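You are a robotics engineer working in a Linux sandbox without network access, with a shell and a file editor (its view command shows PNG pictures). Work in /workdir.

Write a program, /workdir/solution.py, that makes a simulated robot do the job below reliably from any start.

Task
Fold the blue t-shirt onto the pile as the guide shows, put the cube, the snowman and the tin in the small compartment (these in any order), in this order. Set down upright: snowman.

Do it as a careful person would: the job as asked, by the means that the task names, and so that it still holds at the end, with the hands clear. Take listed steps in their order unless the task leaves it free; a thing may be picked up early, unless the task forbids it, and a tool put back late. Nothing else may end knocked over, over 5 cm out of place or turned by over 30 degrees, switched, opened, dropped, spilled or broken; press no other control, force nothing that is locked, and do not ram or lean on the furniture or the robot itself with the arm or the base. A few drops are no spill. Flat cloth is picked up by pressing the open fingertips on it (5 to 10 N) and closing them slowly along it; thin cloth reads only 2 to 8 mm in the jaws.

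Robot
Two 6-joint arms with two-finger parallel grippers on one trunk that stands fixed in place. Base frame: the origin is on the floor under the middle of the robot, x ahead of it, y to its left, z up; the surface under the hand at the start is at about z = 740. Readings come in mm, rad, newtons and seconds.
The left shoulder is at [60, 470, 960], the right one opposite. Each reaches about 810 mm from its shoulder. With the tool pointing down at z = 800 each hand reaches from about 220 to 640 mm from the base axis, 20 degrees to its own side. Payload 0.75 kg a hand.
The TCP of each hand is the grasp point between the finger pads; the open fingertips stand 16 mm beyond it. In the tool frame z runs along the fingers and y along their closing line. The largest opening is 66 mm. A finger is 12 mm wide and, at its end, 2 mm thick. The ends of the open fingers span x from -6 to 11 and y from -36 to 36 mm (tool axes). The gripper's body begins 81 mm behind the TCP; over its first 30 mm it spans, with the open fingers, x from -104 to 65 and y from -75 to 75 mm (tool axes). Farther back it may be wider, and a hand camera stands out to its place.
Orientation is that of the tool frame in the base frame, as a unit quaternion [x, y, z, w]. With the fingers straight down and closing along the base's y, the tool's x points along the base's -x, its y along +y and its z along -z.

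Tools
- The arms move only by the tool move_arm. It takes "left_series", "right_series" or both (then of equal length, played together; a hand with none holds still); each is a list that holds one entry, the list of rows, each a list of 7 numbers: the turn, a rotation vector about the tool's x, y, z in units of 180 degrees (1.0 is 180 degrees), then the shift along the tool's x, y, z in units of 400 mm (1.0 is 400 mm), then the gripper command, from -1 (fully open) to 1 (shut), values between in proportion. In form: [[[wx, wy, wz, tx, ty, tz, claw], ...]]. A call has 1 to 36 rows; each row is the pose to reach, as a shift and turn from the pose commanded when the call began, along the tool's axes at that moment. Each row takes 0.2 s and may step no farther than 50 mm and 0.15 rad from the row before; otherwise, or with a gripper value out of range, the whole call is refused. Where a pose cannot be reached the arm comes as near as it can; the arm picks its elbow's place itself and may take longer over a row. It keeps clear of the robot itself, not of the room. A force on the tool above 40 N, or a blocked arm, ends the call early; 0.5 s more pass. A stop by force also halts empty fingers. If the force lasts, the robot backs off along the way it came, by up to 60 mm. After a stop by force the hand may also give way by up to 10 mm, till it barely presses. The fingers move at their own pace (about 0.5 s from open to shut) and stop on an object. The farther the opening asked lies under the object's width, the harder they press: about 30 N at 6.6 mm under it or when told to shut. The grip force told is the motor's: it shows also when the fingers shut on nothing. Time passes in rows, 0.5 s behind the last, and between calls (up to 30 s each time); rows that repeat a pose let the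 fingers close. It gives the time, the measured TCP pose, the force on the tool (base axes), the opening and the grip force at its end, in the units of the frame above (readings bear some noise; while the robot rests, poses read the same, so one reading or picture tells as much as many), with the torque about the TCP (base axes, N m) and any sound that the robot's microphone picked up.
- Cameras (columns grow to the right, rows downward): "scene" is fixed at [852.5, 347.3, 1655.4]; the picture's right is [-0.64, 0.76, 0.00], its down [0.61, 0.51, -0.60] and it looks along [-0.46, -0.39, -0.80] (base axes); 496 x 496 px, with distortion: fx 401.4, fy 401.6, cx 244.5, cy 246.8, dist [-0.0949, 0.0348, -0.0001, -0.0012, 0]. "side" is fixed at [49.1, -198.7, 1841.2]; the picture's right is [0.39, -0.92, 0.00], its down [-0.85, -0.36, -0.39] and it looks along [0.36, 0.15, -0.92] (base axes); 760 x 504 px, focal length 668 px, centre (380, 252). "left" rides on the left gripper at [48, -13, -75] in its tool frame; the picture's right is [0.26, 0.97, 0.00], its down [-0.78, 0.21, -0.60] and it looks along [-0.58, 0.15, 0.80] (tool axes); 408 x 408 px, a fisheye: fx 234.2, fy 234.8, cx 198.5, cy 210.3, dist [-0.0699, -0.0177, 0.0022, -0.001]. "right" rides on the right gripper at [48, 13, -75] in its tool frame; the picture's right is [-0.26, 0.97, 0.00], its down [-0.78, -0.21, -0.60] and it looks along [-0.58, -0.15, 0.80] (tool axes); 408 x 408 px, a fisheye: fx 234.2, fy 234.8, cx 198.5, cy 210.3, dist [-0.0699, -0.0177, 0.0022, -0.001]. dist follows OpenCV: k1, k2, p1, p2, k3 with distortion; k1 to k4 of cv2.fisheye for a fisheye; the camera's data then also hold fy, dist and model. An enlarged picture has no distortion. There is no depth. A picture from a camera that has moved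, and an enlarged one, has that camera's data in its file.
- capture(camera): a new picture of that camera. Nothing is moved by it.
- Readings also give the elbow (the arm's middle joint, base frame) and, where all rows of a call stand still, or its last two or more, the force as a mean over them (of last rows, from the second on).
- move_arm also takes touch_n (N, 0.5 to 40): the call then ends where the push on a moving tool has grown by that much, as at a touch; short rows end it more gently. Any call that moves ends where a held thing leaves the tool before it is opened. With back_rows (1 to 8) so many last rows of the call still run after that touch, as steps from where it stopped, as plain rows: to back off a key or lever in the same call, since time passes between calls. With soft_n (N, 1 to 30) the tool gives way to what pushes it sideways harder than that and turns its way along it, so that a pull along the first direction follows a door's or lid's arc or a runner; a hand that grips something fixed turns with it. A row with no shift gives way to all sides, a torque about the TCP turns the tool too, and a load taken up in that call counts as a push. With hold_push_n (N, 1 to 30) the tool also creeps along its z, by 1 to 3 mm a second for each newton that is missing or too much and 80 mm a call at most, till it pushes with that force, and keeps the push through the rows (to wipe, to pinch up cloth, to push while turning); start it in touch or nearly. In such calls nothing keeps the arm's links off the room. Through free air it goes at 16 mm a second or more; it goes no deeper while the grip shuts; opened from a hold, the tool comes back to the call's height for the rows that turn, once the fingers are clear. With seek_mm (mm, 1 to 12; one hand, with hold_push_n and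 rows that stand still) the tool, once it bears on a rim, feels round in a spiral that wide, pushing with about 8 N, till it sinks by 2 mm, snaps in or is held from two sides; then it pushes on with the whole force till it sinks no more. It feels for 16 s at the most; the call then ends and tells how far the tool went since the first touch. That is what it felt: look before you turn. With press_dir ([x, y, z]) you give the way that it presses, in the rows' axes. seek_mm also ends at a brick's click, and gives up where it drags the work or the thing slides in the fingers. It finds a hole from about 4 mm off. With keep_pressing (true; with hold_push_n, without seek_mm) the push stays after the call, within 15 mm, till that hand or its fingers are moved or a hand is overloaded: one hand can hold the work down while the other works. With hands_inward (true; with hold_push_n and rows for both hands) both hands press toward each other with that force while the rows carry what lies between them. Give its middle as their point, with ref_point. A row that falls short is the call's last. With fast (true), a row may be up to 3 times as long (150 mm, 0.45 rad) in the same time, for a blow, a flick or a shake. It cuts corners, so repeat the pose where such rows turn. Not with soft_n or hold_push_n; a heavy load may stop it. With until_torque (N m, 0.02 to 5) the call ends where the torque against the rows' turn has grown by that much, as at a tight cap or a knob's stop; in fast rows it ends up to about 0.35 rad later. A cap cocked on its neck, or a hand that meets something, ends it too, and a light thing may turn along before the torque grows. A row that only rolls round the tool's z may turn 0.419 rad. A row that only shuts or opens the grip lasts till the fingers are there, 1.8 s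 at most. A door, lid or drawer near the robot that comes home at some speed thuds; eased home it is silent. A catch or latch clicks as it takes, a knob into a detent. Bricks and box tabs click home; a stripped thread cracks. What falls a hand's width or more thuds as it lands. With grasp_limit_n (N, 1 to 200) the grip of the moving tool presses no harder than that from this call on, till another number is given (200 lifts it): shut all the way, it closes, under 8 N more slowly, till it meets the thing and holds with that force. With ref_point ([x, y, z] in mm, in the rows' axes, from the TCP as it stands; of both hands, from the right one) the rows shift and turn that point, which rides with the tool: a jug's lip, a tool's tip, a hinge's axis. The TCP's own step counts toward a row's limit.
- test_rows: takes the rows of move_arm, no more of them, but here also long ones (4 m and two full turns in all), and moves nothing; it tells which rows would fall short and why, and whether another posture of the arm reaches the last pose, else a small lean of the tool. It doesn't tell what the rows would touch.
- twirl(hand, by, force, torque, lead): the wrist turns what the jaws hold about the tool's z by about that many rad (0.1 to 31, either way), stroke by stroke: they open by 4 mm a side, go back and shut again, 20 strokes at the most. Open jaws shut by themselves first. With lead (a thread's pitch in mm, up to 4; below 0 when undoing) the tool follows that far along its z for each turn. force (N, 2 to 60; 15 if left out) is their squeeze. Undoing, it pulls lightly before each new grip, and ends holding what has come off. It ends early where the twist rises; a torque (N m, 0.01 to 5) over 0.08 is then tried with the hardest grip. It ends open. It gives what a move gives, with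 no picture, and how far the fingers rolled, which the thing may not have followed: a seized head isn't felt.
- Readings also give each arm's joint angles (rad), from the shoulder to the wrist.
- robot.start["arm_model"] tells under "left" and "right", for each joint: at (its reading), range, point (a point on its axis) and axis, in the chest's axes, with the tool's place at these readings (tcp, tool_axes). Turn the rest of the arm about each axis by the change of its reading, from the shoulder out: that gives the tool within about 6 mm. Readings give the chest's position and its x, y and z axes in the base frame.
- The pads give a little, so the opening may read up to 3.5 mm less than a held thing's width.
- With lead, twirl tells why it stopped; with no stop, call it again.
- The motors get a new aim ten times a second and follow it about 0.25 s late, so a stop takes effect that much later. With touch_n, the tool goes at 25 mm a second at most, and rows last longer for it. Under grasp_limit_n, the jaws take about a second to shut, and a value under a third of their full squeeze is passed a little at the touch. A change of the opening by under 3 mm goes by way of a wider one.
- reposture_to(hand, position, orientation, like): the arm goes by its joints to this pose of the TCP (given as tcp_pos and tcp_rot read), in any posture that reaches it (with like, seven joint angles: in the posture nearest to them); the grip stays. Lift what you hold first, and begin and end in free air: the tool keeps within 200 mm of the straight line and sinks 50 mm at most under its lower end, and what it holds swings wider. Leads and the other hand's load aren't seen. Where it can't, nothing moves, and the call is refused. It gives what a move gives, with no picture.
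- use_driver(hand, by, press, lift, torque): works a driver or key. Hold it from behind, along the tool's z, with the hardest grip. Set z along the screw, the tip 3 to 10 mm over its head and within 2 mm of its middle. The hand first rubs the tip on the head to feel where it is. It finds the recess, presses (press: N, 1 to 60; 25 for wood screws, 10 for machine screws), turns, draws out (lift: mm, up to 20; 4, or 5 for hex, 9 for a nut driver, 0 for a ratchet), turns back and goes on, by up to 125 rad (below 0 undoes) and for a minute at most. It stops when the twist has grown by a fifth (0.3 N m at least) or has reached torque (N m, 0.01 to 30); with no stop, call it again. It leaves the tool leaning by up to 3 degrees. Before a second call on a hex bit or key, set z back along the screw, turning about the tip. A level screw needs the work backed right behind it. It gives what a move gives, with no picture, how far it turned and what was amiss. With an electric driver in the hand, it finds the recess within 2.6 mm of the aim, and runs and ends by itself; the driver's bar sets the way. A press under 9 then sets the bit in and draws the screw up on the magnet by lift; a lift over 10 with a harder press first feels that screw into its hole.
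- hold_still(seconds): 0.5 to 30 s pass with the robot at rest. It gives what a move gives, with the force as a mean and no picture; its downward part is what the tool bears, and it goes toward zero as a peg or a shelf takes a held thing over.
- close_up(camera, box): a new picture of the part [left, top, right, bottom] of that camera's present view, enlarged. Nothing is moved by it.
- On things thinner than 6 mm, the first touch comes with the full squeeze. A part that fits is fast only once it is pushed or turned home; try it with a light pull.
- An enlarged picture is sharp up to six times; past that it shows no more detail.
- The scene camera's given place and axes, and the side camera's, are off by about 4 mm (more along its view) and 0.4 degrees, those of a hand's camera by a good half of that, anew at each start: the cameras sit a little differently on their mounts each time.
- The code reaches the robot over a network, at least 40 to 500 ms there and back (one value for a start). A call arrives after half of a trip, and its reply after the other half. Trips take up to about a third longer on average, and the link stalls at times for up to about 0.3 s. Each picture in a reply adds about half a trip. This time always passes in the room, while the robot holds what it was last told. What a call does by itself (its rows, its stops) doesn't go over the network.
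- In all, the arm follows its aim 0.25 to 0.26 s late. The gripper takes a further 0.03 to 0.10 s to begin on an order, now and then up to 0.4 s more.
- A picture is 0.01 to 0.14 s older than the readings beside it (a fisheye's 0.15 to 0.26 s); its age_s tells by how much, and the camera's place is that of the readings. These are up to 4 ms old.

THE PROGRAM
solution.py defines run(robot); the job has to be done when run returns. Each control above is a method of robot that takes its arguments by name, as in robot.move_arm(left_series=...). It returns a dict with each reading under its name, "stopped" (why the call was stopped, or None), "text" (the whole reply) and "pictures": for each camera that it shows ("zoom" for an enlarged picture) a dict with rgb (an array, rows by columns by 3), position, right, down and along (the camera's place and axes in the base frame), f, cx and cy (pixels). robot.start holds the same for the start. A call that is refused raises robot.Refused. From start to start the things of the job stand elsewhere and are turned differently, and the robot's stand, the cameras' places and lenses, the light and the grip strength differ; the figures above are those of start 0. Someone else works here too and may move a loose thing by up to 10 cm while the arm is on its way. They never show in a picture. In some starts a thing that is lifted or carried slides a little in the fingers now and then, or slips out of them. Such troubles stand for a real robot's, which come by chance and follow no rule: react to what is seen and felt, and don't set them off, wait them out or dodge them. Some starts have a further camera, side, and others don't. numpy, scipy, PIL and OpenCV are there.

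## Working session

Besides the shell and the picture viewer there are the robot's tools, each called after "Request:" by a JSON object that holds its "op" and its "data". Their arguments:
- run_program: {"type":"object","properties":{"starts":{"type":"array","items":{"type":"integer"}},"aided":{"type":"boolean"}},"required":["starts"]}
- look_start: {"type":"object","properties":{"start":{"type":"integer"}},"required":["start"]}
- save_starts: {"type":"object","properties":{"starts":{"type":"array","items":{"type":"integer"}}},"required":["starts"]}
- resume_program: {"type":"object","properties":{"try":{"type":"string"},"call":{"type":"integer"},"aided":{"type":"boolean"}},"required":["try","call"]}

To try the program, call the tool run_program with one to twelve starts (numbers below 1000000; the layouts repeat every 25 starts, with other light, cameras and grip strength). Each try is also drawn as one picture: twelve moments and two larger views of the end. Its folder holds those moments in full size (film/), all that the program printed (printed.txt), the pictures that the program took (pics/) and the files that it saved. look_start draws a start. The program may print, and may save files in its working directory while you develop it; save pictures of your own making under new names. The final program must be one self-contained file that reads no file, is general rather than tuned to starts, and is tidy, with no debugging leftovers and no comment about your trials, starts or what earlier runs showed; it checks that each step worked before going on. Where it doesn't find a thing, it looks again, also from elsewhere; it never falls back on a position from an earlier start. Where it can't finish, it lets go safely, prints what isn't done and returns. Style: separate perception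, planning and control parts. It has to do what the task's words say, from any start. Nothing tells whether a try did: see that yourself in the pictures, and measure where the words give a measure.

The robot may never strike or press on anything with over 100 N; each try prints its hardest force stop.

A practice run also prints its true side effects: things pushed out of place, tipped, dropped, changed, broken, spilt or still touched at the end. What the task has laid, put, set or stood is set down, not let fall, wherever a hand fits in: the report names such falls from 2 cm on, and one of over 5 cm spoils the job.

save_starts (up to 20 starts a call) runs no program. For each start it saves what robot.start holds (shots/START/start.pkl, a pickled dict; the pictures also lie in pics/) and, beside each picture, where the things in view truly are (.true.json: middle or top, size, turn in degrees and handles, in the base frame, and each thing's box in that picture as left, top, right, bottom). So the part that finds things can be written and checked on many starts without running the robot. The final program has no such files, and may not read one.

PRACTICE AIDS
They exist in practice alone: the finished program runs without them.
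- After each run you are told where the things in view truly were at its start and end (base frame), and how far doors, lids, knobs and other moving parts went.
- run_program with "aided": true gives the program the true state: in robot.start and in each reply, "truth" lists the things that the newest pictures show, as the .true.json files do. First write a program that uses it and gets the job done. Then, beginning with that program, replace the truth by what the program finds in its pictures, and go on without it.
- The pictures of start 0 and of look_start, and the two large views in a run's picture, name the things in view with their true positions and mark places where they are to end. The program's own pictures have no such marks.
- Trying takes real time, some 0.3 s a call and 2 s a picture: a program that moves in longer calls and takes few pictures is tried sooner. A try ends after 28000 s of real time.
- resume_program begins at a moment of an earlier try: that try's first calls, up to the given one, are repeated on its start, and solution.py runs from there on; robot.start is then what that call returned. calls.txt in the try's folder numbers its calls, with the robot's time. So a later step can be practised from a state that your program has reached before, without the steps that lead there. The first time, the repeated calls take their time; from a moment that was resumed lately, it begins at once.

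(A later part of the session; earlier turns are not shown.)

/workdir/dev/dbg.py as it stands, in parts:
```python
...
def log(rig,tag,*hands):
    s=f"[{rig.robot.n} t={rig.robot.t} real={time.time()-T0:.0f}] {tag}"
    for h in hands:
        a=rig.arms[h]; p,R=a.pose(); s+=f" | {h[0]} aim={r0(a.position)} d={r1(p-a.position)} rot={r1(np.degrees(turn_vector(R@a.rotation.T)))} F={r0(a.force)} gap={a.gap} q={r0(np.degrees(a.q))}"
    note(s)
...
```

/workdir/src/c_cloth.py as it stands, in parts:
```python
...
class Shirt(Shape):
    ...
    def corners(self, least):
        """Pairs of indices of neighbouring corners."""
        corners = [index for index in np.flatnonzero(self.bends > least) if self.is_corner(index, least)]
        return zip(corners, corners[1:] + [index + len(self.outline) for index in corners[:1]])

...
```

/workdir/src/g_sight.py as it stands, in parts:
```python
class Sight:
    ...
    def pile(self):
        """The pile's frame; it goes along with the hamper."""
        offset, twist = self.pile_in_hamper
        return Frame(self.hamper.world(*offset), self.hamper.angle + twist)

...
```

```bash
cd /workdir && cat > dev/sum.sh <<'E'
for d in runs/$1_start*; do echo "== $d"; grep -E "^!!|^pile[0-9 ]|^way|^packet|^strip|^carry|undone|take_back$| end$|Trouble:|Halted:" $d/log.txt | sed -e 's/corners.*neck/neck/' -e 's/ look [0-9]* over//' | cut -c1-${2:-150} | awk '/^way/{printf "%s; ", substr($0,6); w=1; next} {if(w)print ""; w=0; print}'; done
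E
sh dev/sum.sh 022
```

```text
== runs/022_start125
[137 t=204.2 real=326] take_back
corner r; folded shoulders r l; 
strip [153, 152, 149, 149, 147, 144, 146, 149] 340
packet [176, 186]
packet [177, 186]
carry hem [-81, 72] ends [-63, 54] reach [116, 172] open [43, 57]
!! play: Halted('stopped in row 9 (left hand): the force on the tool passed its limit at 42 N (the readings are from after the stop); the commanded po
pile0 [-5, 8, -4, -1] angle 1 fill 0.86 [] top 814.0 neck [83, -9]
pile strict 16 []
undone []
[358 t=619.6 real=1732] end
== runs/022_start126
!! play: Halted('the left hand lost its hold')
!! play: Halted('the left hand lost its hold')
[207 t=389.7 real=526] take_back
corner r; 
!! play: Halted('left hand out of reach, approached as far as the arm can: row 2 (row 2: joint 2 at its end (1 is at the shoulder); short by 10.0 mm a
folded shoulders r l; 
!! play: Halted('left hand out of reach, approached as far as the arm can: row 3 (row 3: joint 2 at its end (1 is at the shoulder); short by 6.0 mm an
strip [146, 147, 145, 145, 145, 146, 149, 158] 335
packet [183, 165]
!! move_hamper: Trouble('the hamper did not follow the hand')
!! slide_hamper: Trouble("the fingers missed the hamper's divider")
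!! play: Halted('stopped in row 5 (right hand): the force on the tool passed its limit at 42 N (the readings are from after the stop); the commanded p
!! slide_hamper: Trouble("the fingers missed the hamper's divider")
!! slide_hamper: Trouble("the fingers missed the hamper's divider")
!! slide_hamper: Trouble("the fingers missed the hamper's divider")
!! play: Halted('stopped in row 2 (right hand): the force on the tool passed its limit at 40 N (the readings are from after the stop); the commanded p
!! slide_hamper: Trouble("the fingers missed the hamper's divider")
!! slide_hamper: Trouble("the fingers missed the hamper's divider")
!! slide_hamper: Trouble("the fingers missed the hamper's divider")
!! slide_hamper: Trouble("the fingers missed the hamper's divider")
!! slide_hamper: Trouble("the fingers missed the hamper's divider")
!! slide_hamper: Trouble("the fingers missed the hamper's divider")
!! slide_hamper: Trouble("the fingers missed the hamper's divider")
[475 t=942.2 real=1885] take_back
corner l; 
!! drag_out: Trouble('the blue t-shirt is not in sight')
corner r; corner l; 
!! play: Halted("left hand out of reach, approached as far as the arm can: row 3 (row 3: the arm would meet the robot's body; short by 17.0 mm and 0.0
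corner r; corner l; shoulders r l; 
!! play: Halted('left hand out of reach, approached as far as the arm can: row 2 (row 2: joint 2 at its end (1 is at the shoulder); short by 5.0 mm an
!! lay_by_shoulders: RuntimeError('too many troubles')
!! fold: RuntimeError('too many troubles')
<run_path>.Halted: left hand out of reach, approached as far as the arm can: row 2 (row 2: joint 2 at its end (1 is at the shoulder); short by 5.0 mm 
[651 t=1360.7 real=4607] end
== runs/022_start129
[139 t=206.8 real=314] take_back
corner r; folded shoulders r l; shoulders r l; 
strip [144, 144, 144, 143, 144, 145, 147, 148] 345
packet [182, 188]
packet [184, 189]
carry hem [-67, 77] ends [-49, 59] reach [117, 175] open [58, 55]
pile0 [0, 12, -5, 3] angle -5 fill 0.85 [] top 814.0 neck [82, -7]
pile strict 16 []
undone []
[380 t=633.3 real=1915] end
== runs/022_start131
[165 t=249.4 real=383] take_back
corner r; folded shoulders r l; 
!! play: Halted('stopped in row 9 (left hand): the force on the tool passed its limit at 40 N (the readings are from after the stop); the commanded po
strip [134, 137, 139, 139, 139, 140, 141, 146] 344
!! play: Halted("left hand out of reach, approached as far as the arm can: row 20 (row 20: the arm would meet the robot's body; short by 10.0 mm and 0
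strip [157, 158, 159, 158, 152, 150, 148, 147] 329
!! play: Halted("left hand out of reach, approached as far as the arm can: row 19 (row 19: the arm would meet the robot's body; short by 6.0 mm and 0.
!! play: Halted("left hand out of reach, approached as far as the arm can: row 1 (row 1: the arm would meet the robot's body; short by 15.0 mm and 0.0
!! fold: Trouble("the t-shirt does not lie folded to the pile's size")
[300 t=489.3 real=1620] take_back
corner l; 
!! drag_out: Trouble('the blue t-shirt is not in sight')
corner r; cuff r; cuff l; 
!! drag_out: Trouble('the blue t-shirt is not in sight')
corner r; folded shoulders r l; far cuff l; folded shoulders r l; far cuff l; 
!! see_shirt: RuntimeError('too many rounds')
[540 t=988.2 real=5098] end
== runs/022_start132
[180 t=274.1 real=430] take_back
corner r; folded shoulders r l; 
strip [117, 119, 120, 120, 121, 122, 125, 129] 349
packet [177, 155]
packet [180, 154]
carry hem [-49, 69] ends [-31, 51] reach [122, 175] open [61, 41]
pile0 [3, 5, -6, -16] angle -3 fill 0.85 [] top 820.0 neck [78, -14]
pile strict 16 ["it falls short of the pile's edge", "it is not of the pile's size"]
[317 t=537.5 real=1670] take_back
corner r; corner l; sleeves l r; folded shoulders r l; 
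strip [115, 116, 120, 123, 128, 129, 132, 140] 339
packet [176, 143]
packet [177, 147]
carry hem [-54, 62] ends [-36, 44] reach [117, 172] open [54, 42]
pile1 [1, -4, -3, -3] angle -7 fill 0.86 [] top 822.0 neck [71, -22]
pile strict 19 []
!! pick_up: Trouble('the fingers missed the tin')
undone []
[617 t=1102.1 real=4381] end
== runs/022_start133
[161 t=239.9 real=360] take_back
corner r; folded shoulders r l; 
strip [138, 139, 139, 137, 137, 136, 136, 139] 339
packet [169, 153]
packet [166, 153]
carry hem [-68, 70] ends [-48, 52] reach [98, 163] open [40, 41]
pile0 [-1, 24, -10, -15] angle 5 fill 0.72 ["it reaches past the pile's edge", 'it is not square'] top 821.0 neck [58, 0]
pile strict 16 ["it reaches past the pile's edge", 'it is not square']
[303 t=490.9 real=1556] take_back
corner r; 
!! play: Halted('left hand out of reach, approached as far as the arm can: row 1 (row 1: joint 2 at its end (1 is at the shoulder); short by 11.0 mm a
corner l; shoulders r l; 
strip [123, 129, 135, 137, 140, 141, 145, 150] 342
packet [168, 159]
packet [166, 158]
carry hem [-55, 70] ends [-37, 50] reach [97, 163] open [61, 40]
pile1 [-5, 8, -9, -17] angle -3 fill 0.86 [] top 816.0 neck [69, -12]
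pile strict 19 []
undone []
[584 t=1011.6 real=4152] end
== runs/022_start134
[149 t=219.8 real=335] take_back
corner r; folded shoulders r l; 
strip [160, 160, 158, 157, 153, 150, 149, 151] 341
packet [179, 183]
packet [179, 182]
carry hem [-79, 82] ends [-61, 64] reach [111, 176] open [43, 41]
pile0 [6, 15, -6, 9] angle -3 fill 0.85 [] top 814.0 neck [76, -21]
pile strict 16 ["it is not of the pile's size"]
[302 t=506.1 real=1585] take_back
corner r; corner l; far cuff r; folded shoulders r l; far cuff l; corner l; folded shoulders r l; shoulders r l; shoulders r l; 
strip [148, 156, 148, 141, 139, 143, 143, 155] 340
packet [186, 189]
packet [186, 192]
carry hem [-79, 78] ends [-61, 60] reach [116, 182] open [47, 55]
!! see_hamper: RuntimeError('too many rounds')
[622 t=1110.5 real=5056] end
== runs/022_start137
[137 t=204.4 real=320] take_back
corner r; folded shoulders r l; 
strip [140, 146, 138, 137, 138, 140, 144, 149] 343
packet [171, 162]
packet [170, 163]
carry hem [-69, 75] ends [-51, 55] reach [101, 168] open [44, 40]
pile0 [0, 7, 3, -5] angle 0 fill 0.92 [] top 815.0 neck [85, -10]
pile strict 16 []
undone []
[357 t=631.1 real=1808] end
== runs/022_start138
[146 t=249.3 real=380] take_back
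corner r; folded shoulders r l; cuff r; folded shoulders r l; 
strip [131, 132, 133, 135, 134, 133, 134, 139] 342
packet [176, 167]
packet [178, 167]
carry hem [-66, 67] ends [-48, 49] reach [121, 172] open [49, 54]
pile0 [-1, 1, -9, 7] angle 1 fill 0.82 [] top 820.0 neck [66, -9]
pile strict 16 []
!! pick_up: Trouble('the fingers missed the snowman')
undone []
[436 t=850.3 real=2573] end
== runs/022_start139
[167 t=241.2 real=382] take_back
corner r; cuff r; folded shoulders r l; 
strip [157, 155, 151, 148, 149, 145, 146, 146] 343
packet [170, 168]
packet [170, 168]
carry hem [-76, 79] ends [-58, 58] reach [120, 167] open [40, 40]
pile0 [0, 6, -10, -1] angle -4 fill 0.86 [] top 813.0 neck [72, 5]
pile strict 16 []
!! pick_up: Trouble('the fingers missed the cube')
undone []
[434 t=726.8 real=2088] end
== runs/022_start145
[136 t=180.1 real=318] take_back
corner r; folded shoulders r l; cuff r; folded shoulders r l; 
!! play: Halted('the left hand lost its hold')
corner l; 
!! drag_out: Trouble('the blue t-shirt is not in sight')
corner r; shoulders r l; 
strip [148, 146, 145, 144, 145, 144, 143, 150] 342
packet [178, 176]
packet [179, 175]
carry hem [-67, 79] ends [-49, 61] reach [123, 175] open [55, 42]
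pile0 [-10, -11, 6, 22] angle -2 fill 0.83 [] top 814.0 neck [93, 18]
pile strict 16 ["it reaches past the pile's edge"]
[400 t=650.9 real=3356] take_back
corner r; cuff r; 
!! drag_out: Trouble('the blue t-shirt is not in sight')
corner l; folded shoulders r l; 
strip [144, 142, 139, 136, 135, 135, 128, 129] 343
!! see_shirt: RuntimeError('too many rounds')
[543 t=920.3 real=5069] end
== runs/022_start148
[158 t=308.8 real=390] take_back
corner r; 
!! play: Halted('the right hand lost its hold')
corner l; folded shoulders r l; shoulders r l; 
strip [146, 144, 143, 141, 140, 139, 139, 140] 345
packet [181, 186]
packet [181, 189]
carry hem [-76, 68] ends [-58, 52] reach [121, 177] open [47, 62]
pile0 [-7, 12, 6, 3] angle -5 fill 0.88 [] top 813.0 neck [88, 2]
pile strict 16 []
undone []
[418 t=913.9 real=2575] end
```

```bash
cd /workdir && grep -vE "^  (tin|cube|snow)|^ *File|^ +[a-z~^]" runs/022_start126/log.txt | sed -n 1,95p | cut -c1-260
```

```text
edge 226.0 near 262 guide [736, -229, -11] offset [-8, 27, -1]
[77 t=139.3 real=191] top0 look3 area=25422 hem=[[400, -70, 741], [429, -84, 742]] sl=[[386, -56, 743], [447, -166, 741]] neck=[464, -41, 742] open=0.29 top=795.0
[81 t=149.1 real=202] hamper look4 [482, -366, -26] c=0.27 true=([499, -397, 752], -116.0, 0)
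[129 t=245.9 real=360] park
plan snowman cost=3 lean=0 yaw=-45->-10 goal=[331, 421, 740]
[141 t=268.8 real=385] picked snowman | l aim=[286, 264, 753] d=[-2.0, -0.3, -0.8] rot=[0.0, 0.3, 0.1] F=[0, 0, 6] gap=35.7 q=[46, 21, 125, -5, 37, -2]
!! play: Halted('the left hand lost its hold')
[143 t=271.9 real=388] free_hands
[144 t=274.1 real=390] park
plan snowman cost=4 lean=0 yaw=-45->-10 goal=[331, 421, 740]
[157 t=297.6 real=416] picked snowman | l aim=[297, 248, 753] d=[-2.2, 0.9, -1.3] rot=[0.1, 0.3, 0.5] F=[-1, 2, 2] gap=36.5 q=[47, 23, 120, -5, 39, -1]
!! play: Halted('the left hand lost its hold')
[160 t=303.7 real=423] free_hands
[161 t=305.8 real=425] park
[174 t=324.2 real=450] park
[177 t=328.4 real=456] park
plan tin cost=6 lean=0 yaw=-45->-10 goal=[511, 391, 740]
[189 t=352.8 real=482] picked tin | l aim=[436, 121, 752] d=[-1.3, 1.1, -1.8] rot=[0.2, 0.1, -0.1] F=[-4, 3, 2] gap=48.2 q=[45, 51, 65, -5, 65, -3]
[193 t=364.3 real=495] set
[199 t=371.0 real=504] hamper look30 [486, -361, -26] c=0.27 true=([499, -397, 752], -116.0, 0)
[199 t=371.0 real=504] move_hamper
[204 t=385.5 real=520] slid [486, -439, -26]
[207 t=389.7 real=526] hamper look31 [480, -439, -26] c=0.27 true=([497, -473, 752], -116.0, 0)
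[207 t=389.7 real=526] take_back
[207 t=389.7 real=526] fold
[213 t=395.5 real=536] top1 look32 area=25272 hem=[[400, -70, 741], [429, -84, 742]] sl=[[386, -56, 743], [447, -166, 741]] neck=[464, -41, 742] open=0.29 top=795.0
way: corner r
[213 t=395.5 real=536] lay_by_corner
[221 t=427.7 real=640] pinch yaw58/lean20 | r aim=[424, -168, 745] d=[1.2, -6.9, -3.8] rot=[-0.3, -0.1, 0.2] F=[4, -1, 5] gap=1.4 q=[30, 32, 110, 24, 25, -47]
[221 t=427.7 real=640] pinch yaw58/lean20 | r aim=[424, -168, 745] d=[1.2, -6.9, -3.8] rot=[-0.3, -0.1, 0.2] F=[4, -1, 5] gap=1.4 q=[30, 32, 110, 24, 25, -47]
trailing [381, 7] False
trailing [464, 4] False
[231 t=457.2 real=844] lay_by_sleeves
!! play: Halted('left hand out of reach, approached as far as the arm can: row 2 (row 2: joint 2 at its end (1 is at the shoulder); short by 10.0 mm and 0.0 rad)')
[239 t=473.8 real=930] pinch yaw-102/lean25 | l aim=[460, -18, 749] d=[-5.0, 13.5, -12.1] rot=[1.5, 0.2, 0.8] F=[-2, 3, 4] gap=1.8 q=[46, 70, 32, 17, 67, -65]
[239 t=473.8 real=930] pinch yaw-102/lean25 | l aim=[460, -18, 749] d=[-5.0, 13.5, -12.1] rot=[1.5, 0.2, 0.8] F=[-2, 3, 4] gap=1.8 q=[46, 70, 32, 17, 67, -65]
[249 t=488.0 real=1022] stretch 382
[258 t=499.3 real=1076] top2 look35 area=61975 hem=[[504, -202, 749], [536, 49, 750]] sl=[[319, 162, 747], [365, -237, 749]] neck=[409, -31, 746] open=0.69 top=761.0
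hem ([512, -48, 173, 251, 226], [3108, 2725], np.False_)
way: folded shoulders r l
[258 t=499.3 real=1076] lay_by_shoulders
[262 t=513.3 real=1101] pinch yaw63/lean0 yaw-78/lean0 | r aim=[351, -165, 742] d=[-1.8, -4.3, -1.8] rot=[-0.3, 0.5, -0.3] F=[4, 3, 0] gap=2.6 q=[41, 32, 107, 1, 45, -21] | l aim=[335, 112, 742] d=[-1.6, 1.7, -3.6] rot=[0.4, 0.3, 0.6] F=[5, -6, 0] gap=1.9 q=[5
[268 t=522.5 real=1158] stretch 318
!! play: Halted('left hand out of reach, approached as far as the arm can: row 3 (row 3: joint 2 at its end (1 is at the shoulder); short by 6.0 mm and 0.0 rad)')
[271 t=529.0 real=1190] free_hands
[280 t=537.8 real=1209] top3 look36 area=89757 hem=[[294, -153, 742], [270, 95, 749]] sl=[[517, 201, 746], [559, -203, 749]] neck=[609, 10, 742] open=0.98 top=755.0
hem ([272, -3, 5, 252, 334], [4467, 3925], np.False_)
fold_in left cuff_fold_steps hem side 128
[283 t=548.1 real=1226] pinch yaw5/lean22 | l aim=[486, 189, 742] d=[1.1, 4.4, -3.5] rot=[0.4, 0.3, 0.2] F=[-5, 4, 2] gap=1.6 q=[29, 45, 85, 22, 43, 13]
[291 t=558.6 real=1301] top4 look37 area=68216 hem=[[294, -153, 742], [282, 17, 746]] sl=[[535, -36, 760], [559, -203, 749]] neck=[609, 10, 742] open=0.74 top=768.0
fold_in right cuff_fold_steps hem side 128
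[298 t=576.5 real=1344] pinch yaw5/lean22 | r aim=[519, -141, 742] d=[1.4, -7.7, -3.4] rot=[-1.0, 0.1, -0.1] F=[-7, -3, 6] gap=1.6 q=[23, 51, 70, 25, 57, 6]
[298 t=576.5 real=1344] pinch yaw5/lean22 | r aim=[519, -141, 742] d=[1.4, -7.7, -3.4] rot=[-1.0, 0.1, -0.1] F=[-7, -3, 6] gap=1.6 q=[23, 51, 70, 25, 57, 6]
[306 t=586.7 real=1396] top5 look38 area=48560 hem=[[286, -65, 756], [282, 17, 747]] sl=[[535, -35, 754], [527, -6, 766]] neck=[610, 10, 742] open=0.53 top=780.0
strip [146, 147, 145, 145, 145, 146, 149, 158] 335
[310 t=601.6 real=1421] pinch yaw56/lean35 yaw-54/lean20 | r aim=[572, -32, 747] d=[0.5, -5.7, -3.4] rot=[-0.6, 0.6, -0.0] F=[7, 3, 1] gap=3.0 q=[33, 57, 62, 25, 34, -39] | l aim=[565, 85, 745] d=[1.7, 6.9, -4.3] rot=[0.5, 0.5, 0.6] F=[10, -6, 0] gap=3.2 q=[37
[312 t=609.0 real=1496] see_packet
[319 t=615.9 real=1511] top6 look39 area=24225 hem=[[283, -76, 748], [283, 17, 745]] sl=[[311, -67, 754], [339, -59, 745]] neck=[241, -27, 742] open=0.31 top=773.0
packet [183, 165]
[319 t=615.9 real=1511] turn_hamper
[323 t=626.0 real=1520] hamper look40 [480, -440, -26] c=0.27 true=([497, -473, 752], -116.0, 0)
[323 t=626.0 real=1520] move_hamper
[329 t=652.8 real=1558] slid [372, -235, 180]
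[332 t=656.8 real=1563] hamper look41 [360, -252, 179] c=0.22 true=([374, -285, 752], 89.0, 0)
!! move_hamper: Trouble('the hamper did not follow the hand')
[332 t=656.8 real=1563] free_hands
[332 t=656.8 real=1563] turn_hamper
[335 t=661.0 real=1568] hamper look42 [359, -253, 179] c=0.21 true=([374, -285, 752], 89.0, 0)
[335 t=661.0 real=1568] move_hamper
!! slide_hamper: Trouble("the fingers missed the hamper's divider")
[338 t=670.0 real=1577] free_hands
[339 t=672.3 real=1580] turn_hamper
[342 t=676.4 real=1585] hamper look43 [364, -251, 179] c=0.21 true=([379, -282, 752], 89.0, 0)
[342 t=676.4 real=1585] move_hamper
!! play: Halted('stopped in row 5 (right hand): the force on the tool passed its limit at 42 N (the readings are from after the stop); the commanded pose is now the measured one')
[346 t=686.4 real=1595] free_hands
[347 t=688.8 real=1597] free_hands
[348 t=691.4 real=1599] park
[352 t=698.2 real=1606] park
[355 t=702.2 real=1611] park
[362 t=712.0 real=1622] hamper look47 [365, -250, 179] c=0.22 true=([380, -282, 752], 89.0, 0)
[362 t=712.0 real=1622] move_hamper
!! slide_hamper: Trouble("the fingers missed the hamper's divider")
[365 t=720.9 real=1630] free_hands
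[369 t=727.1 real=1638] hamper look48 [369, -245, 179] c=0.22 true=([384, -278, 752], 89.0, 0)
[369 t=727.1 real=1638] move_hamper
!! slide_hamper: Trouble("the fingers missed the hamper's divider")
[372 t=737.1 real=1649] free_hands
[376 t=743.5 real=1658] hamper look49 [375, -243, 179] c=0.22 true=([390, -275, 752], 89.0, 0)
[376 t=743.5 real=1658] move_hamper
!! slide_hamper: Trouble("the fingers missed the hamper's divider")
[379 t=752.8 real=1667] free_hands
!! play: Halted('stopped in row 2 (right hand): the force on the tool passed its limit at 40 N (the readings are from after the stop); the commanded pose is now the measured one')
[381 t=755.4 real=1671] free_hands
[382 t=757.6 real=1674] park
```

```bash
cd /workdir && grep -vE "^  (tin|cube|snow)|^ *File|^ +[a-z~^]" runs/022_start131/log.txt | sed -n '1p;22,56p' | cut -c1-330; grep -h "^edge" runs/022_start*/log.txt
```

```text
edge 230.0 near 260 guide [737, -186, 18] offset [-3, 1, 0]
[175 t=271.0 real=448] pinch yaw89/lean20 | r aim=[574, -135, 745] d=[1.3, -2.7, 5.7] rot=[-0.5, -0.3, 0.4] F=[1, 1, 12] gap=8.0 q=[26, 67, 36, 23, 69, -69]
trailing [380, 31] False
trailing [497, 11] False
[185 t=297.2 real=638] lay_by_sleeves
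[188 t=308.9 real=700] pinch yaw-86/lean25 | l aim=[493, -1, 745] d=[-0.7, 0.6, 0.5] rot=[0.1, 0.1, -0.6] F=[0, 1, 10] gap=4.9 q=[43, 62, 50, 15, 51, -55]
[198 t=319.9 real=780] stretch 382
[206 t=333.6 real=860] top2 look26 area=63317 hem=[[511, -142, 751], [524, 110, 742]] sl=[[311, 195, 745], [371, -195, 750]] neck=[408, 14, 746] open=0.67 top=761.0
hem ([518, -26, 180, 254, 226], [3153, 2689], np.False_)
way: folded shoulders r l
[206 t=333.6 real=860] lay_by_shoulders
[210 t=344.9 real=886] pinch yaw71/lean0 yaw-71/lean0 | r aim=[366, -164, 742] d=[8.0, -2.1, 6.9] rot=[0.2, -1.0, -1.2] F=[5, 2, 4] gap=2.3 q=[43, 37, 96, 4, 47, -26] | l aim=[330, 112, 742] d=[3.0, 1.0, 4.1] rot=[-0.4, -0.3, 1.2] F=[5, -4, 3] gap=2.3 q=[54, 37, 96, -7, 45, -17]
[216 t=352.2 real=938] stretch 315
[224 t=361.3 real=980] top3 look27 area=94928 hem=[[268, -108, 743], [252, 145, 749]] sl=[[503, 236, 748], [532, -172, 747]] neck=[588, 42, 742] open=0.99 top=754.0
hem ([253, 9, 2, 256, 344], [4986, 4551], np.False_)
fold_in left cuff_fold_steps hem side 129
!! play: Halted('stopped in row 9 (left hand): the force on the tool passed its limit at 40 N (the readings are from after the stop); the commanded pose is now the measured one')
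[232 t=377.8 real=1043] pinch yaw2/lean22 | l aim=[481, 201, 745] d=[0.0, 0.0, 0.0] rot=[0.0, 0.0, 0.0] F=[3, -2, 2] gap=1.9 q=[26, 41, 92, 24, 40, 5]
[232 t=377.8 real=1043] pinch yaw2/lean22 | l aim=[481, 201, 745] d=[0.0, 0.0, 0.0] rot=[0.0, 0.0, 0.0] F=[3, -2, 2] gap=1.9 q=[26, 41, 92, 24, 40, 5]
[241 t=388.0 real=1105] top4 look28 area=68189 hem=[[268, -108, 743], [265, 69, 748]] sl=[[530, -30, 756], [532, -172, 747]] neck=[590, 41, 742] open=0.71 top=766.0
fold_in right cuff_fold_steps hem side 128
[244 t=396.6 real=1136] pinch yaw2/lean22 | r aim=[505, -157, 742] d=[8.8, -7.0, 6.4] rot=[-0.4, -0.7, -0.9] F=[-5, -5, 13] gap=1.9 q=[26, 50, 72, 30, 51, 10]
[252 t=406.0 real=1212] top5 look29 area=46783 hem=[[269, -42, 747], [266, 68, 748]] sl=[[533, -25, 753], [528, 66, 764]] neck=[592, 43, 742] open=0.5 top=766.0
strip [134, 137, 139, 139, 139, 140, 141, 146] 344
[256 t=417.7 real=1251] pinch yaw64/lean35 yaw-56/lean25 | r aim=[563, -32, 747] d=[4.3, -6.3, 8.7] rot=[-0.2, -0.5, -0.2] F=[8, 4, 7] gap=2.3 q=[34, 63, 50, 31, 39, -46] | l aim=[567, 75, 745] d=[6.7, 3.3, 4.3] rot=[0.3, 0.2, 0.4] F=[7, -4, 3] gap=2.7 q=[36, 59, 55, 5, 43, -28]
!! play: Halted("left hand out of reach, approached as far as the arm can: row 20 (row 20: the arm would meet the robot's body; short by 10.0 mm and 0.035 rad)")
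[260 t=430.6 real=1397] free_hands
[269 t=437.9 real=1410] top6 look30 area=50164 hem=[[258, -39, 748], [257, 73, 746]] sl=[[515, -25, 746], [486, 55, 766]] neck=[576, 39, 742] open=0.53 top=770.0
strip [157, 158, 159, 158, 152, 150, 148, 147] 329
[273 t=448.7 real=1439] pinch yaw62/lean35 yaw-58/lean20 | r aim=[545, -37, 747] d=[8.1, -5.7, 8.9] rot=[-0.1, -0.9, -0.6] F=[7, 4, 4] gap=2.3 q=[35, 58, 59, 32, 33, -46] | l aim=[553, 71, 745] d=[3.5, 4.5, 4.3] rot=[-0.4, 0.1, 0.5] F=[8, -4, 3] gap=3.8 q=[38, 59, 54, 3, 48, -26]
!! play: Halted("left hand out of reach, approached as far as the arm can: row 19 (row 19: the arm would meet the robot's body; short by 6.0 mm and 0.017 rad)")
!! play: Halted("left hand out of reach, approached as far as the arm can: row 1 (row 1: the arm would meet the robot's body; short by 15.0 mm and 0.052 rad)")
[277 t=456.7 real=1515] free_hands
[287 t=472.1 real=1599] top7 look31 area=21782 hem=[[267, -35, 746], [255, 72, 746]] sl=[[308, -25, 763], [340, 21, 745]] neck=[246, 29, 748] open=0.27 top=775.0
!! fold: Trouble("the t-shirt does not lie folded to the pile's size")
[287 t=472.1 real=1599] free_hands
edge 182.0 near 271 guide [622, -5, 15] offset [-6, 3, 0]
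edge 226.0 near 262 guide [736, -229, -11] offset [-8, 27, -1]
edge 280.0 near 290 guide [736, -239, 16] offset [-13, -1, -1]
edge 230.0 near 260 guide [737, -186, 18] offset [-3, 1, 0]
edge 291.0 near 301 guide [767, -175, 6] offset [2, 6, 1]
edge 333.0 near 318 guide [762, -268, -6] offset [-7, 0, 2]
edge 228.0 near 267 guide [686, -197, -8] offset [-8, -3, 1]
edge 351.0 near 339 guide [782, -142, -1] offset [17, 6, 1]
edge 230.0 near 261 guide [704, -167, -11] offset [-18, -3, -2]
edge 247.0 near 280 guide [739, -88, 2] offset [14, -6, 0]
edge 237.0 near 275 guide [663, 20, -2] offset [2, -1, 1]
edge 285.0 near 295 guide [795, -76, -7] offset [1, -2, 0]
```

```bash
cd /workdir && sed -n 1,156p src/b_calib.py; cat dev/dbg.py; sed -n 100,164p src/a_geometry.py
```

```text
# ======================================================================================================================
# Perception: the table's grain, and where the hands truly are
# ======================================================================================================================

def grow(mask, radius):
    """The mask grown by a radius in pixels, or shrunk by a negative one."""
    size = 2 * int(round(abs(radius))) + 1
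    disc = cv2.getStructuringElement(cv2.MORPH_ELLIPSE, (size, size))
    return (cv2.dilate if radius > 0 else cv2.erode)(mask.astype(np.uint8), disc) > 0


def tints(image, blur=1.0):
    """Per pixel: the logarithms of red over green, of green over blue and of green."""
    logs = np.log(cv2.GaussianBlur(image.astype(np.float32), (0, 0), blur) + 3)
    return np.stack([logs[..., 0] - logs[..., 1], logs[..., 1] - logs[..., 2], logs[..., 1]], -1)


def wood_tint(tint, seen):
    warm = seen & (tint[..., 0] > 0.03) & (tint[..., 1] > 0.08) & (tint[..., 2] > 3.9) & (tint[..., 2] < 5.35)
    return np.median(tint[warm][::7], axis=0) if warm.sum() > 100 else np.array([0.15, 0.28, 5.0])


def wood_mask(image, seen):
    tint = tints(image, 1.5)
    off = tint - wood_tint(tint, seen)
    return seen & (np.abs(off[..., 0]) < 0.07) & (np.abs(off[..., 1]) < 0.11) & (off[..., 2] > -0.55)


def grain(image, seen):
    """The fine pattern of the bare wood in a top view, and where the wood is bare."""
    bare = grow(wood_mask(image, seen), -3)
    weight = bare.astype(np.float32)
    grey = np.log(image.astype(np.float32).sum(-1) + 15) * weight
    fine, coarse = [cv2.GaussianBlur(grey, (0, 0), s) / (cv2.GaussianBlur(weight, (0, 0), s) + 1e-6) for s in (1, 4.5)]
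    return np.clip(fine - coarse, -0.03, 0.03) * weight, bare


class TableMap:
    """The table's grain as the scene camera shows it. A hand's picture of it tells where that hand is."""

    def __init__(self):
        self.grid = Grid((150, 850), (-650, 750))
        self.pattern = np.zeros(self.grid.shape, np.float32)
        self.known = np.zeros(self.grid.shape, bool)

    def add(self, pictures):
        pattern, bare = grain(*self.grid.view(pictures, TABLE))
        fresh = bare & ~self.known
        self.pattern[fresh] = pattern[fresh]
        self.known |= bare

    def matches(self, picture, search, half):
        """Table points where the picture puts a patch of grain, and where the map has that patch."""
        low = np.maximum(picture.position[:2].round() - 260, self.grid.xy(self.grid.shape[::-1]))
        high = np.minimum(picture.position[:2].round() + 260, self.grid.corner)
        grid = Grid((low[0], high[0]), (low[1], high[1]))
        left, top = self.grid.pixels(grid.corner).astype(int)
        window = np.s_[top:top + grid.shape[0], left:left + grid.shape[1]]
        reference, known = self.pattern[window], self.known[window]
        image, seen = grid.view([picture], TABLE)
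        offset = grid.points(TABLE) - picture.position
        pattern, bare = grain(image, seen & (np.hypot(offset[..., 0], offset[..., 1]) < -1.25 * offset[..., 2]))
        pairs, reach = [], half + search
        for i in range(reach, grid.shape[0] - reach, 14):
            for j in range(reach, grid.shape[1] - reach, 14):
                patch = np.s_[i - half:i + half, j - half:j + half]
                if not bare[i, j] or bare[patch].mean() < 0.9 or known[patch].mean() < 0.8:
                    continue
                score = cv2.matchTemplate(reference[i - reach:i + reach, j - reach:j + reach], pattern[patch],
                                          cv2.TM_CCOEFF_NORMED)
                a, b = np.unravel_index(score.argmax(), score.shape)
                if score[a, b] > 0.35 and 0 < a < 2 * search and 0 < b < 2 * search:
                    fine = [0.5 * (s[0] - s[2]) / (s[0] - 2 * s[1] + s[2] - 1e-9)
                            for s in (score[a, b - 1:b + 2], score[a - 1:a + 2, b])]
                    pairs.append([(j, i), (j + b - search + fine[0], i + a - search + fine[1])])
        pairs = grid.xy(np.array(pairs).reshape(-1, 2, 2))
        return pairs[:, 0], pairs[:, 1]

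    def locate(self, picture, searches):
        """Corrects the picture's pose. Gives rays in the camera's axes with the table points they show, or None."""
        for search in searches:
            shown, true = self.matches(picture, search, 22 if search > 6 else 18)
            if len(shown) < 15:
                return None
            _, agree = cv2.findHomography(shown, true, cv2.RANSAC, 3.0 if search > 6 else 2.0)
            if agree is None or agree.sum() < 12:
                return None
            agree = agree[:, 0] > 0
            rays = unit(np.c_[shown[agree], np.full(agree.sum(), TABLE)] - picture.position) @ picture.axes
            true = true[agree]

            def misfit(x):
                miss = table_miss(picture.position + x[:3], turn(x[3:]) @ picture.axes, rays, true)
                return np.r_[miss.ravel(), x[:3] / 30, x[3:] / 0.15]

            x = least_squares(misfit, np.zeros(6), loss="soft_l1", f_scale=0.5, x_scale=[1] * 3 + [0.005] * 3).x
            picture.position, picture.axes = picture.position + x[:3], turn(x[3:]) @ picture.axes
        return (rays, true) if agree.sum() >= 30 and agree.mean() > 0.75 else None


def table_miss(position, axes, rays, points):
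    """By how much a camera's rays miss their table points."""
    rays = rays @ np.swapaxes(axes, -1, -2)
    position = position[..., None, :]
    return (position + rays * (TABLE - position[..., 2:]) / rays[..., 2:])[..., :2] - points


class Calibration:
    """From an arm's joint readings to its true pose: joint offsets, sag, and the mounts of the arm and its camera."""

    SPREAD = np.array([0.04, 0.015, 0.015, 0.08, 0.04, 0.06, 0.002, 0.004, 0.01,
                       8, 8, 5, 0.007, 0.007, 0.007, 2.5, 2.5, 2.5, 0.004, 0.004, 0.004])
    PIVOT = np.array([400.0, 0.0, TABLE])
    SAMPLES = 40

    def __init__(self, chain, q, picture):
        self.chain = chain
        tip, rot = chain.forward(q)[:2]
        self.camera_place, self.camera_axes = (picture.position - tip) @ rot, rot.T @ picture.axes
        self.x = np.zeros(len(self.SPREAD))
        self.sightings = []

    def offsets(self, q, x):
        return x[:6] + self.chain.weight_torques(q) * np.array([0, x[6], x[7], 0, x[8], 0])

    def pose(self, q, x=None):
        x = self.x if x is None else x
        tip, rot = self.chain.forward(q + self.offsets(q, x))[:2]
        mount = turn(x[12:15])
        return self.PIVOT + x[9:12] + (tip - self.PIVOT) @ mount.T, mount @ rot

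    def camera(self, q, x=None):
        x = self.x if x is None else x
        tip, rot = self.pose(q, x)
        return tip + rot @ (self.camera_place + x[15:18]), rot @ turn(x[18:21]) @ self.camera_axes

    def readings(self, position, rotation, near):
        """The joint readings, close to `near`, at which the hand truly has this pose."""
        mount = turn(self.x[12:15])
        position = self.PIVOT + (position - self.PIVOT - self.x[9:12]) @ mount
        true = self.chain.inverse(position, mount.T @ rotation, near + self.x[:6])
        return true - self.offsets(true - self.x[:6], self.x)

    def learn(self, q, rays, points):
        pick = np.linspace(0, len(rays) - 1, self.SAMPLES).astype(int)
        self.sightings.append((q, rays[pick], points[pick]))
        qs, rays, points = [np.array(column) for column in zip(*self.sightings)]

        def misfit(y):
            miss = table_miss(*self.camera(qs, y * self.SPREAD), rays, points)
            return np.r_[0.4 * miss.ravel(), y]

        fit = least_squares(misfit, self.x / self.SPREAD, loss="soft_l1", max_nfev=12)
        self.x = fit.x * self.SPREAD


# ---- development helpers
import pickle, time, sys, os, traceback
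T0=time.time()
class Spy:
    def __init__(s,robot):
        s.r=robot; s.start=robot.start; s.Refused=robot.Refused; s.truth=robot.start.get('truth'); s.n=0; s.t=robot.start.get('time_s',0); s.last=robot.start; s.things={}
        for t in s.truth or []: s.things[t['name']]=t
    def __getattr__(s,name):
        f=getattr(s.r,name)
        def call(**k):
            s.n+=1; r=f(**k); s.t=r.get('time_s',s.t)
            if 'time_s' in r: s.last=r
            for t in r.get('truth') or []: s.things[t['name']]=t
            return r
        return call
def r1(v): return np.round(np.asarray(v,float),1).tolist()
def r0(v): return np.round(np.asarray(v,float)).astype(int).tolist()
def log(rig,tag,*hands):
    s=f"[{rig.robot.n} t={rig.robot.t} real={time.time()-T0:.0f}] {tag}"
    for h in hands:
        a=rig.arms[h]; p,R=a.pose(); s+=f" | {h[0]} aim={r0(a.position)} d={r1(p-a.position)} rot={r1(np.degrees(turn_vector(R@a.rotation.T)))} F={r0(a.force)} gap={a.gap} q={r0(np.degrees(a.q))}"
    note(s)
def keep(name,obj): pickle.dump(obj,open(name+'.pkl','wb'))
def save(name,im): cv2.imwrite(name+'.jpg',np.ascontiguousarray(im[...,::-1]) if im.ndim==3 else im,[1,92])
def note(*a):
    with open('log.txt','a') as f: print(*a,file=f)
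def truth_shirt(rig):
    t=rig.robot.things.get('blue baby t-shirt')
    return '' if not t else f"hem={r0(t['own_corners'][:2])} sl={r0(t['own_corners'][2:])} neck={r0(t['neck'])} open={t.get('lies_open')} top={t.get('top_z')}"
def scene_shot(rig,name,c,rad):
    for cam in ('scene','side'):
        if cam not in rig.fixed: continue
        P=rig.fixed[cam]; c=np.array(c,float); u=P.project(c); k=P.focal[0]*rad/norm(c-P.position); H,W=P.rgb.shape[:2]
        try:
            r=rig.robot.close_up(camera=cam,box=[int(v) for v in (max(0,u[0]-k),max(0,u[1]-k),min(W,u[0]+k),min(H,u[1]+k))])
            im=r['pictures']['zoom']['rgb']; o=(im.shape[1]-im.shape[0])//2; save(f'{name}_{cam}',bright(im[:,o:o+im.shape[0]]))
        except Exception as e: note('no shot',e)
def bright(im): return np.clip(im*(215/np.percentile(im,97)),0,255).astype(np.uint8)
def begin(robot):
    import re
    number=int(re.search(r'start(\d+)',os.getcwd()).group(1)); f=f'/workdir/cache/start{number}.pkl'; spy=Spy(robot)
    resumed='arm_model' not in robot.start or robot.start.get('time_s',0)>0
    if resumed: spy.start=pickle.load(open(f,'rb'))
    else: pickle.dump(dict(robot.start),open(f,'wb'))
    fixed={c:Picture(p) for c,p in spy.start['pictures'].items() if c in('scene','side')}
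    rig=Rig(spy); rig.fixed=fixed; rig.number=number; rig.resumed=resumed
    if resumed:
        rig.wait()
        for a in rig.arms.values(): a.opening=a.gap
    return rig
def T(rig):
    t=rig.robot.things['blue baby t-shirt']; c=np.array(t['own_corners'])[:,:2]
    return dict(h1=c[0],h2=c[1],s1=c[2],s2=c[3],neck=np.array(t['neck'][:2]))
                     [48, 0, -91, 28], [-86, 0, -125, 32], [-45, 0, -150, 26], [0, 0, -170, 40]], float)

    def __init__(self, model, chest):
        self.zero = np.array(model["at"])[self.JOINTS]
        self.limits = np.array(model["range"])[self.JOINTS]
        self.axes = unit(np.array(model["axis"])[self.JOINTS])
        self.points = np.array(model["point"])[self.JOINTS] + chest
        u, _, v = np.linalg.svd(np.array(model["tool_axes"]).T)
        self.rotation = u @ v
        self.tip = np.array(model["tcp"]) + chest + TIP * self.rotation[:, 2]
        self.shoulder, self.hand_length = self.points[1], norm(self.tip - self.points[4])
        self.upper_arm, self.forearm = norm(self.points[2] - self.shoulder), norm(self.points[4] - self.points[2])
        self.cross = np.cross(np.eye(3), self.axes[:, None, :])
        self.cross2 = self.cross @ self.cross

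    def forward(self, q):
        """Tip, tool axes, joint axes and joint points for joint angles of any leading shape."""
        angle = (np.asarray(q) - self.zero)[..., None, None]
        steps = np.eye(3) + np.sin(angle) * self.cross + (1 - np.cos(angle)) * self.cross2
        rot, point, axes, points = np.eye(3), self.points[0], [], []
        for j, following in enumerate([*self.points[1:], self.tip]):
            rot = rot @ steps[..., j, :, :]
            axes.append(rot @ self.axes[j])
            points.append(point + 0 * axes[-1])
            point = point + rot @ (following - self.points[j])
        return point, rot @ self.rotation, np.stack(axes, -2), np.stack(points, -2)

    def jacobian(self, q):
        tip, rot, axes, points = self.forward(q)
        return tip, rot, np.vstack([np.cross(axes, tip - points).T, axes.T])

    def inverse(self, position, rotation, q):
        """The joint angles near q that give this pose."""
        q = np.array(q, float)
        for _ in range(25):
            tip, rot, jacobian = self.jacobian(q)
            error = np.r_[position - tip, turn_vector(rotation @ rot.T)]
            if np.abs(error[:3]).max() < 0.05 and np.abs(error[3:]).max() < 3e-4:
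                break
            step = np.linalg.lstsq(jacobian, error, rcond=1e-6)[0]
            q += step * min(1.0, 0.3 / np.abs(step).max())
        return q

    def weight_torques(self, q):
        """Roughly what the arm's own weight puts on each joint, in N m."""
        _, rot, axes, points = self.forward(q)
        shoulder, elbow, wrist = points[..., 1, :], points[..., 2, :], points[..., 4, :]
        links = [(0.8, (shoulder + elbow) / 2, 1), (0.9, 0.45 * elbow + 0.55 * wrist, 2),
                 (0.9, wrist + 85 * rot[..., 2], 4)]
        torques = 0.0
        for mass, centre, last in links:
            lever = centre[..., None, :] - points
            moment = lever[..., 0] * axes[..., 1] - lever[..., 1] * axes[..., 0]
            torques = torques + mass * 9.81e-3 * moment * (np.arange(6) <= last)
        return torques

    def wrist_and_elbow(self, position, fingers):
        """Where these are, with the elbow up, for a tip's position and directions of the fingers of any shape."""
        wrist = position - self.hand_length * fingers
        span = np.linalg.norm(wrist - self.shoulder, axis=-1, keepdims=True)
        along = (wrist - self.shoulder) / span
        run = np.minimum((self.upper_arm ** 2 - self.forearm ** 2 + span ** 2) / (2 * span), self.upper_arm)
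        rise = np.sqrt(self.upper_arm ** 2 - run ** 2)
        return wrist, self.shoulder + run * along + rise * unit(UP - along[..., 2:] * along)
```

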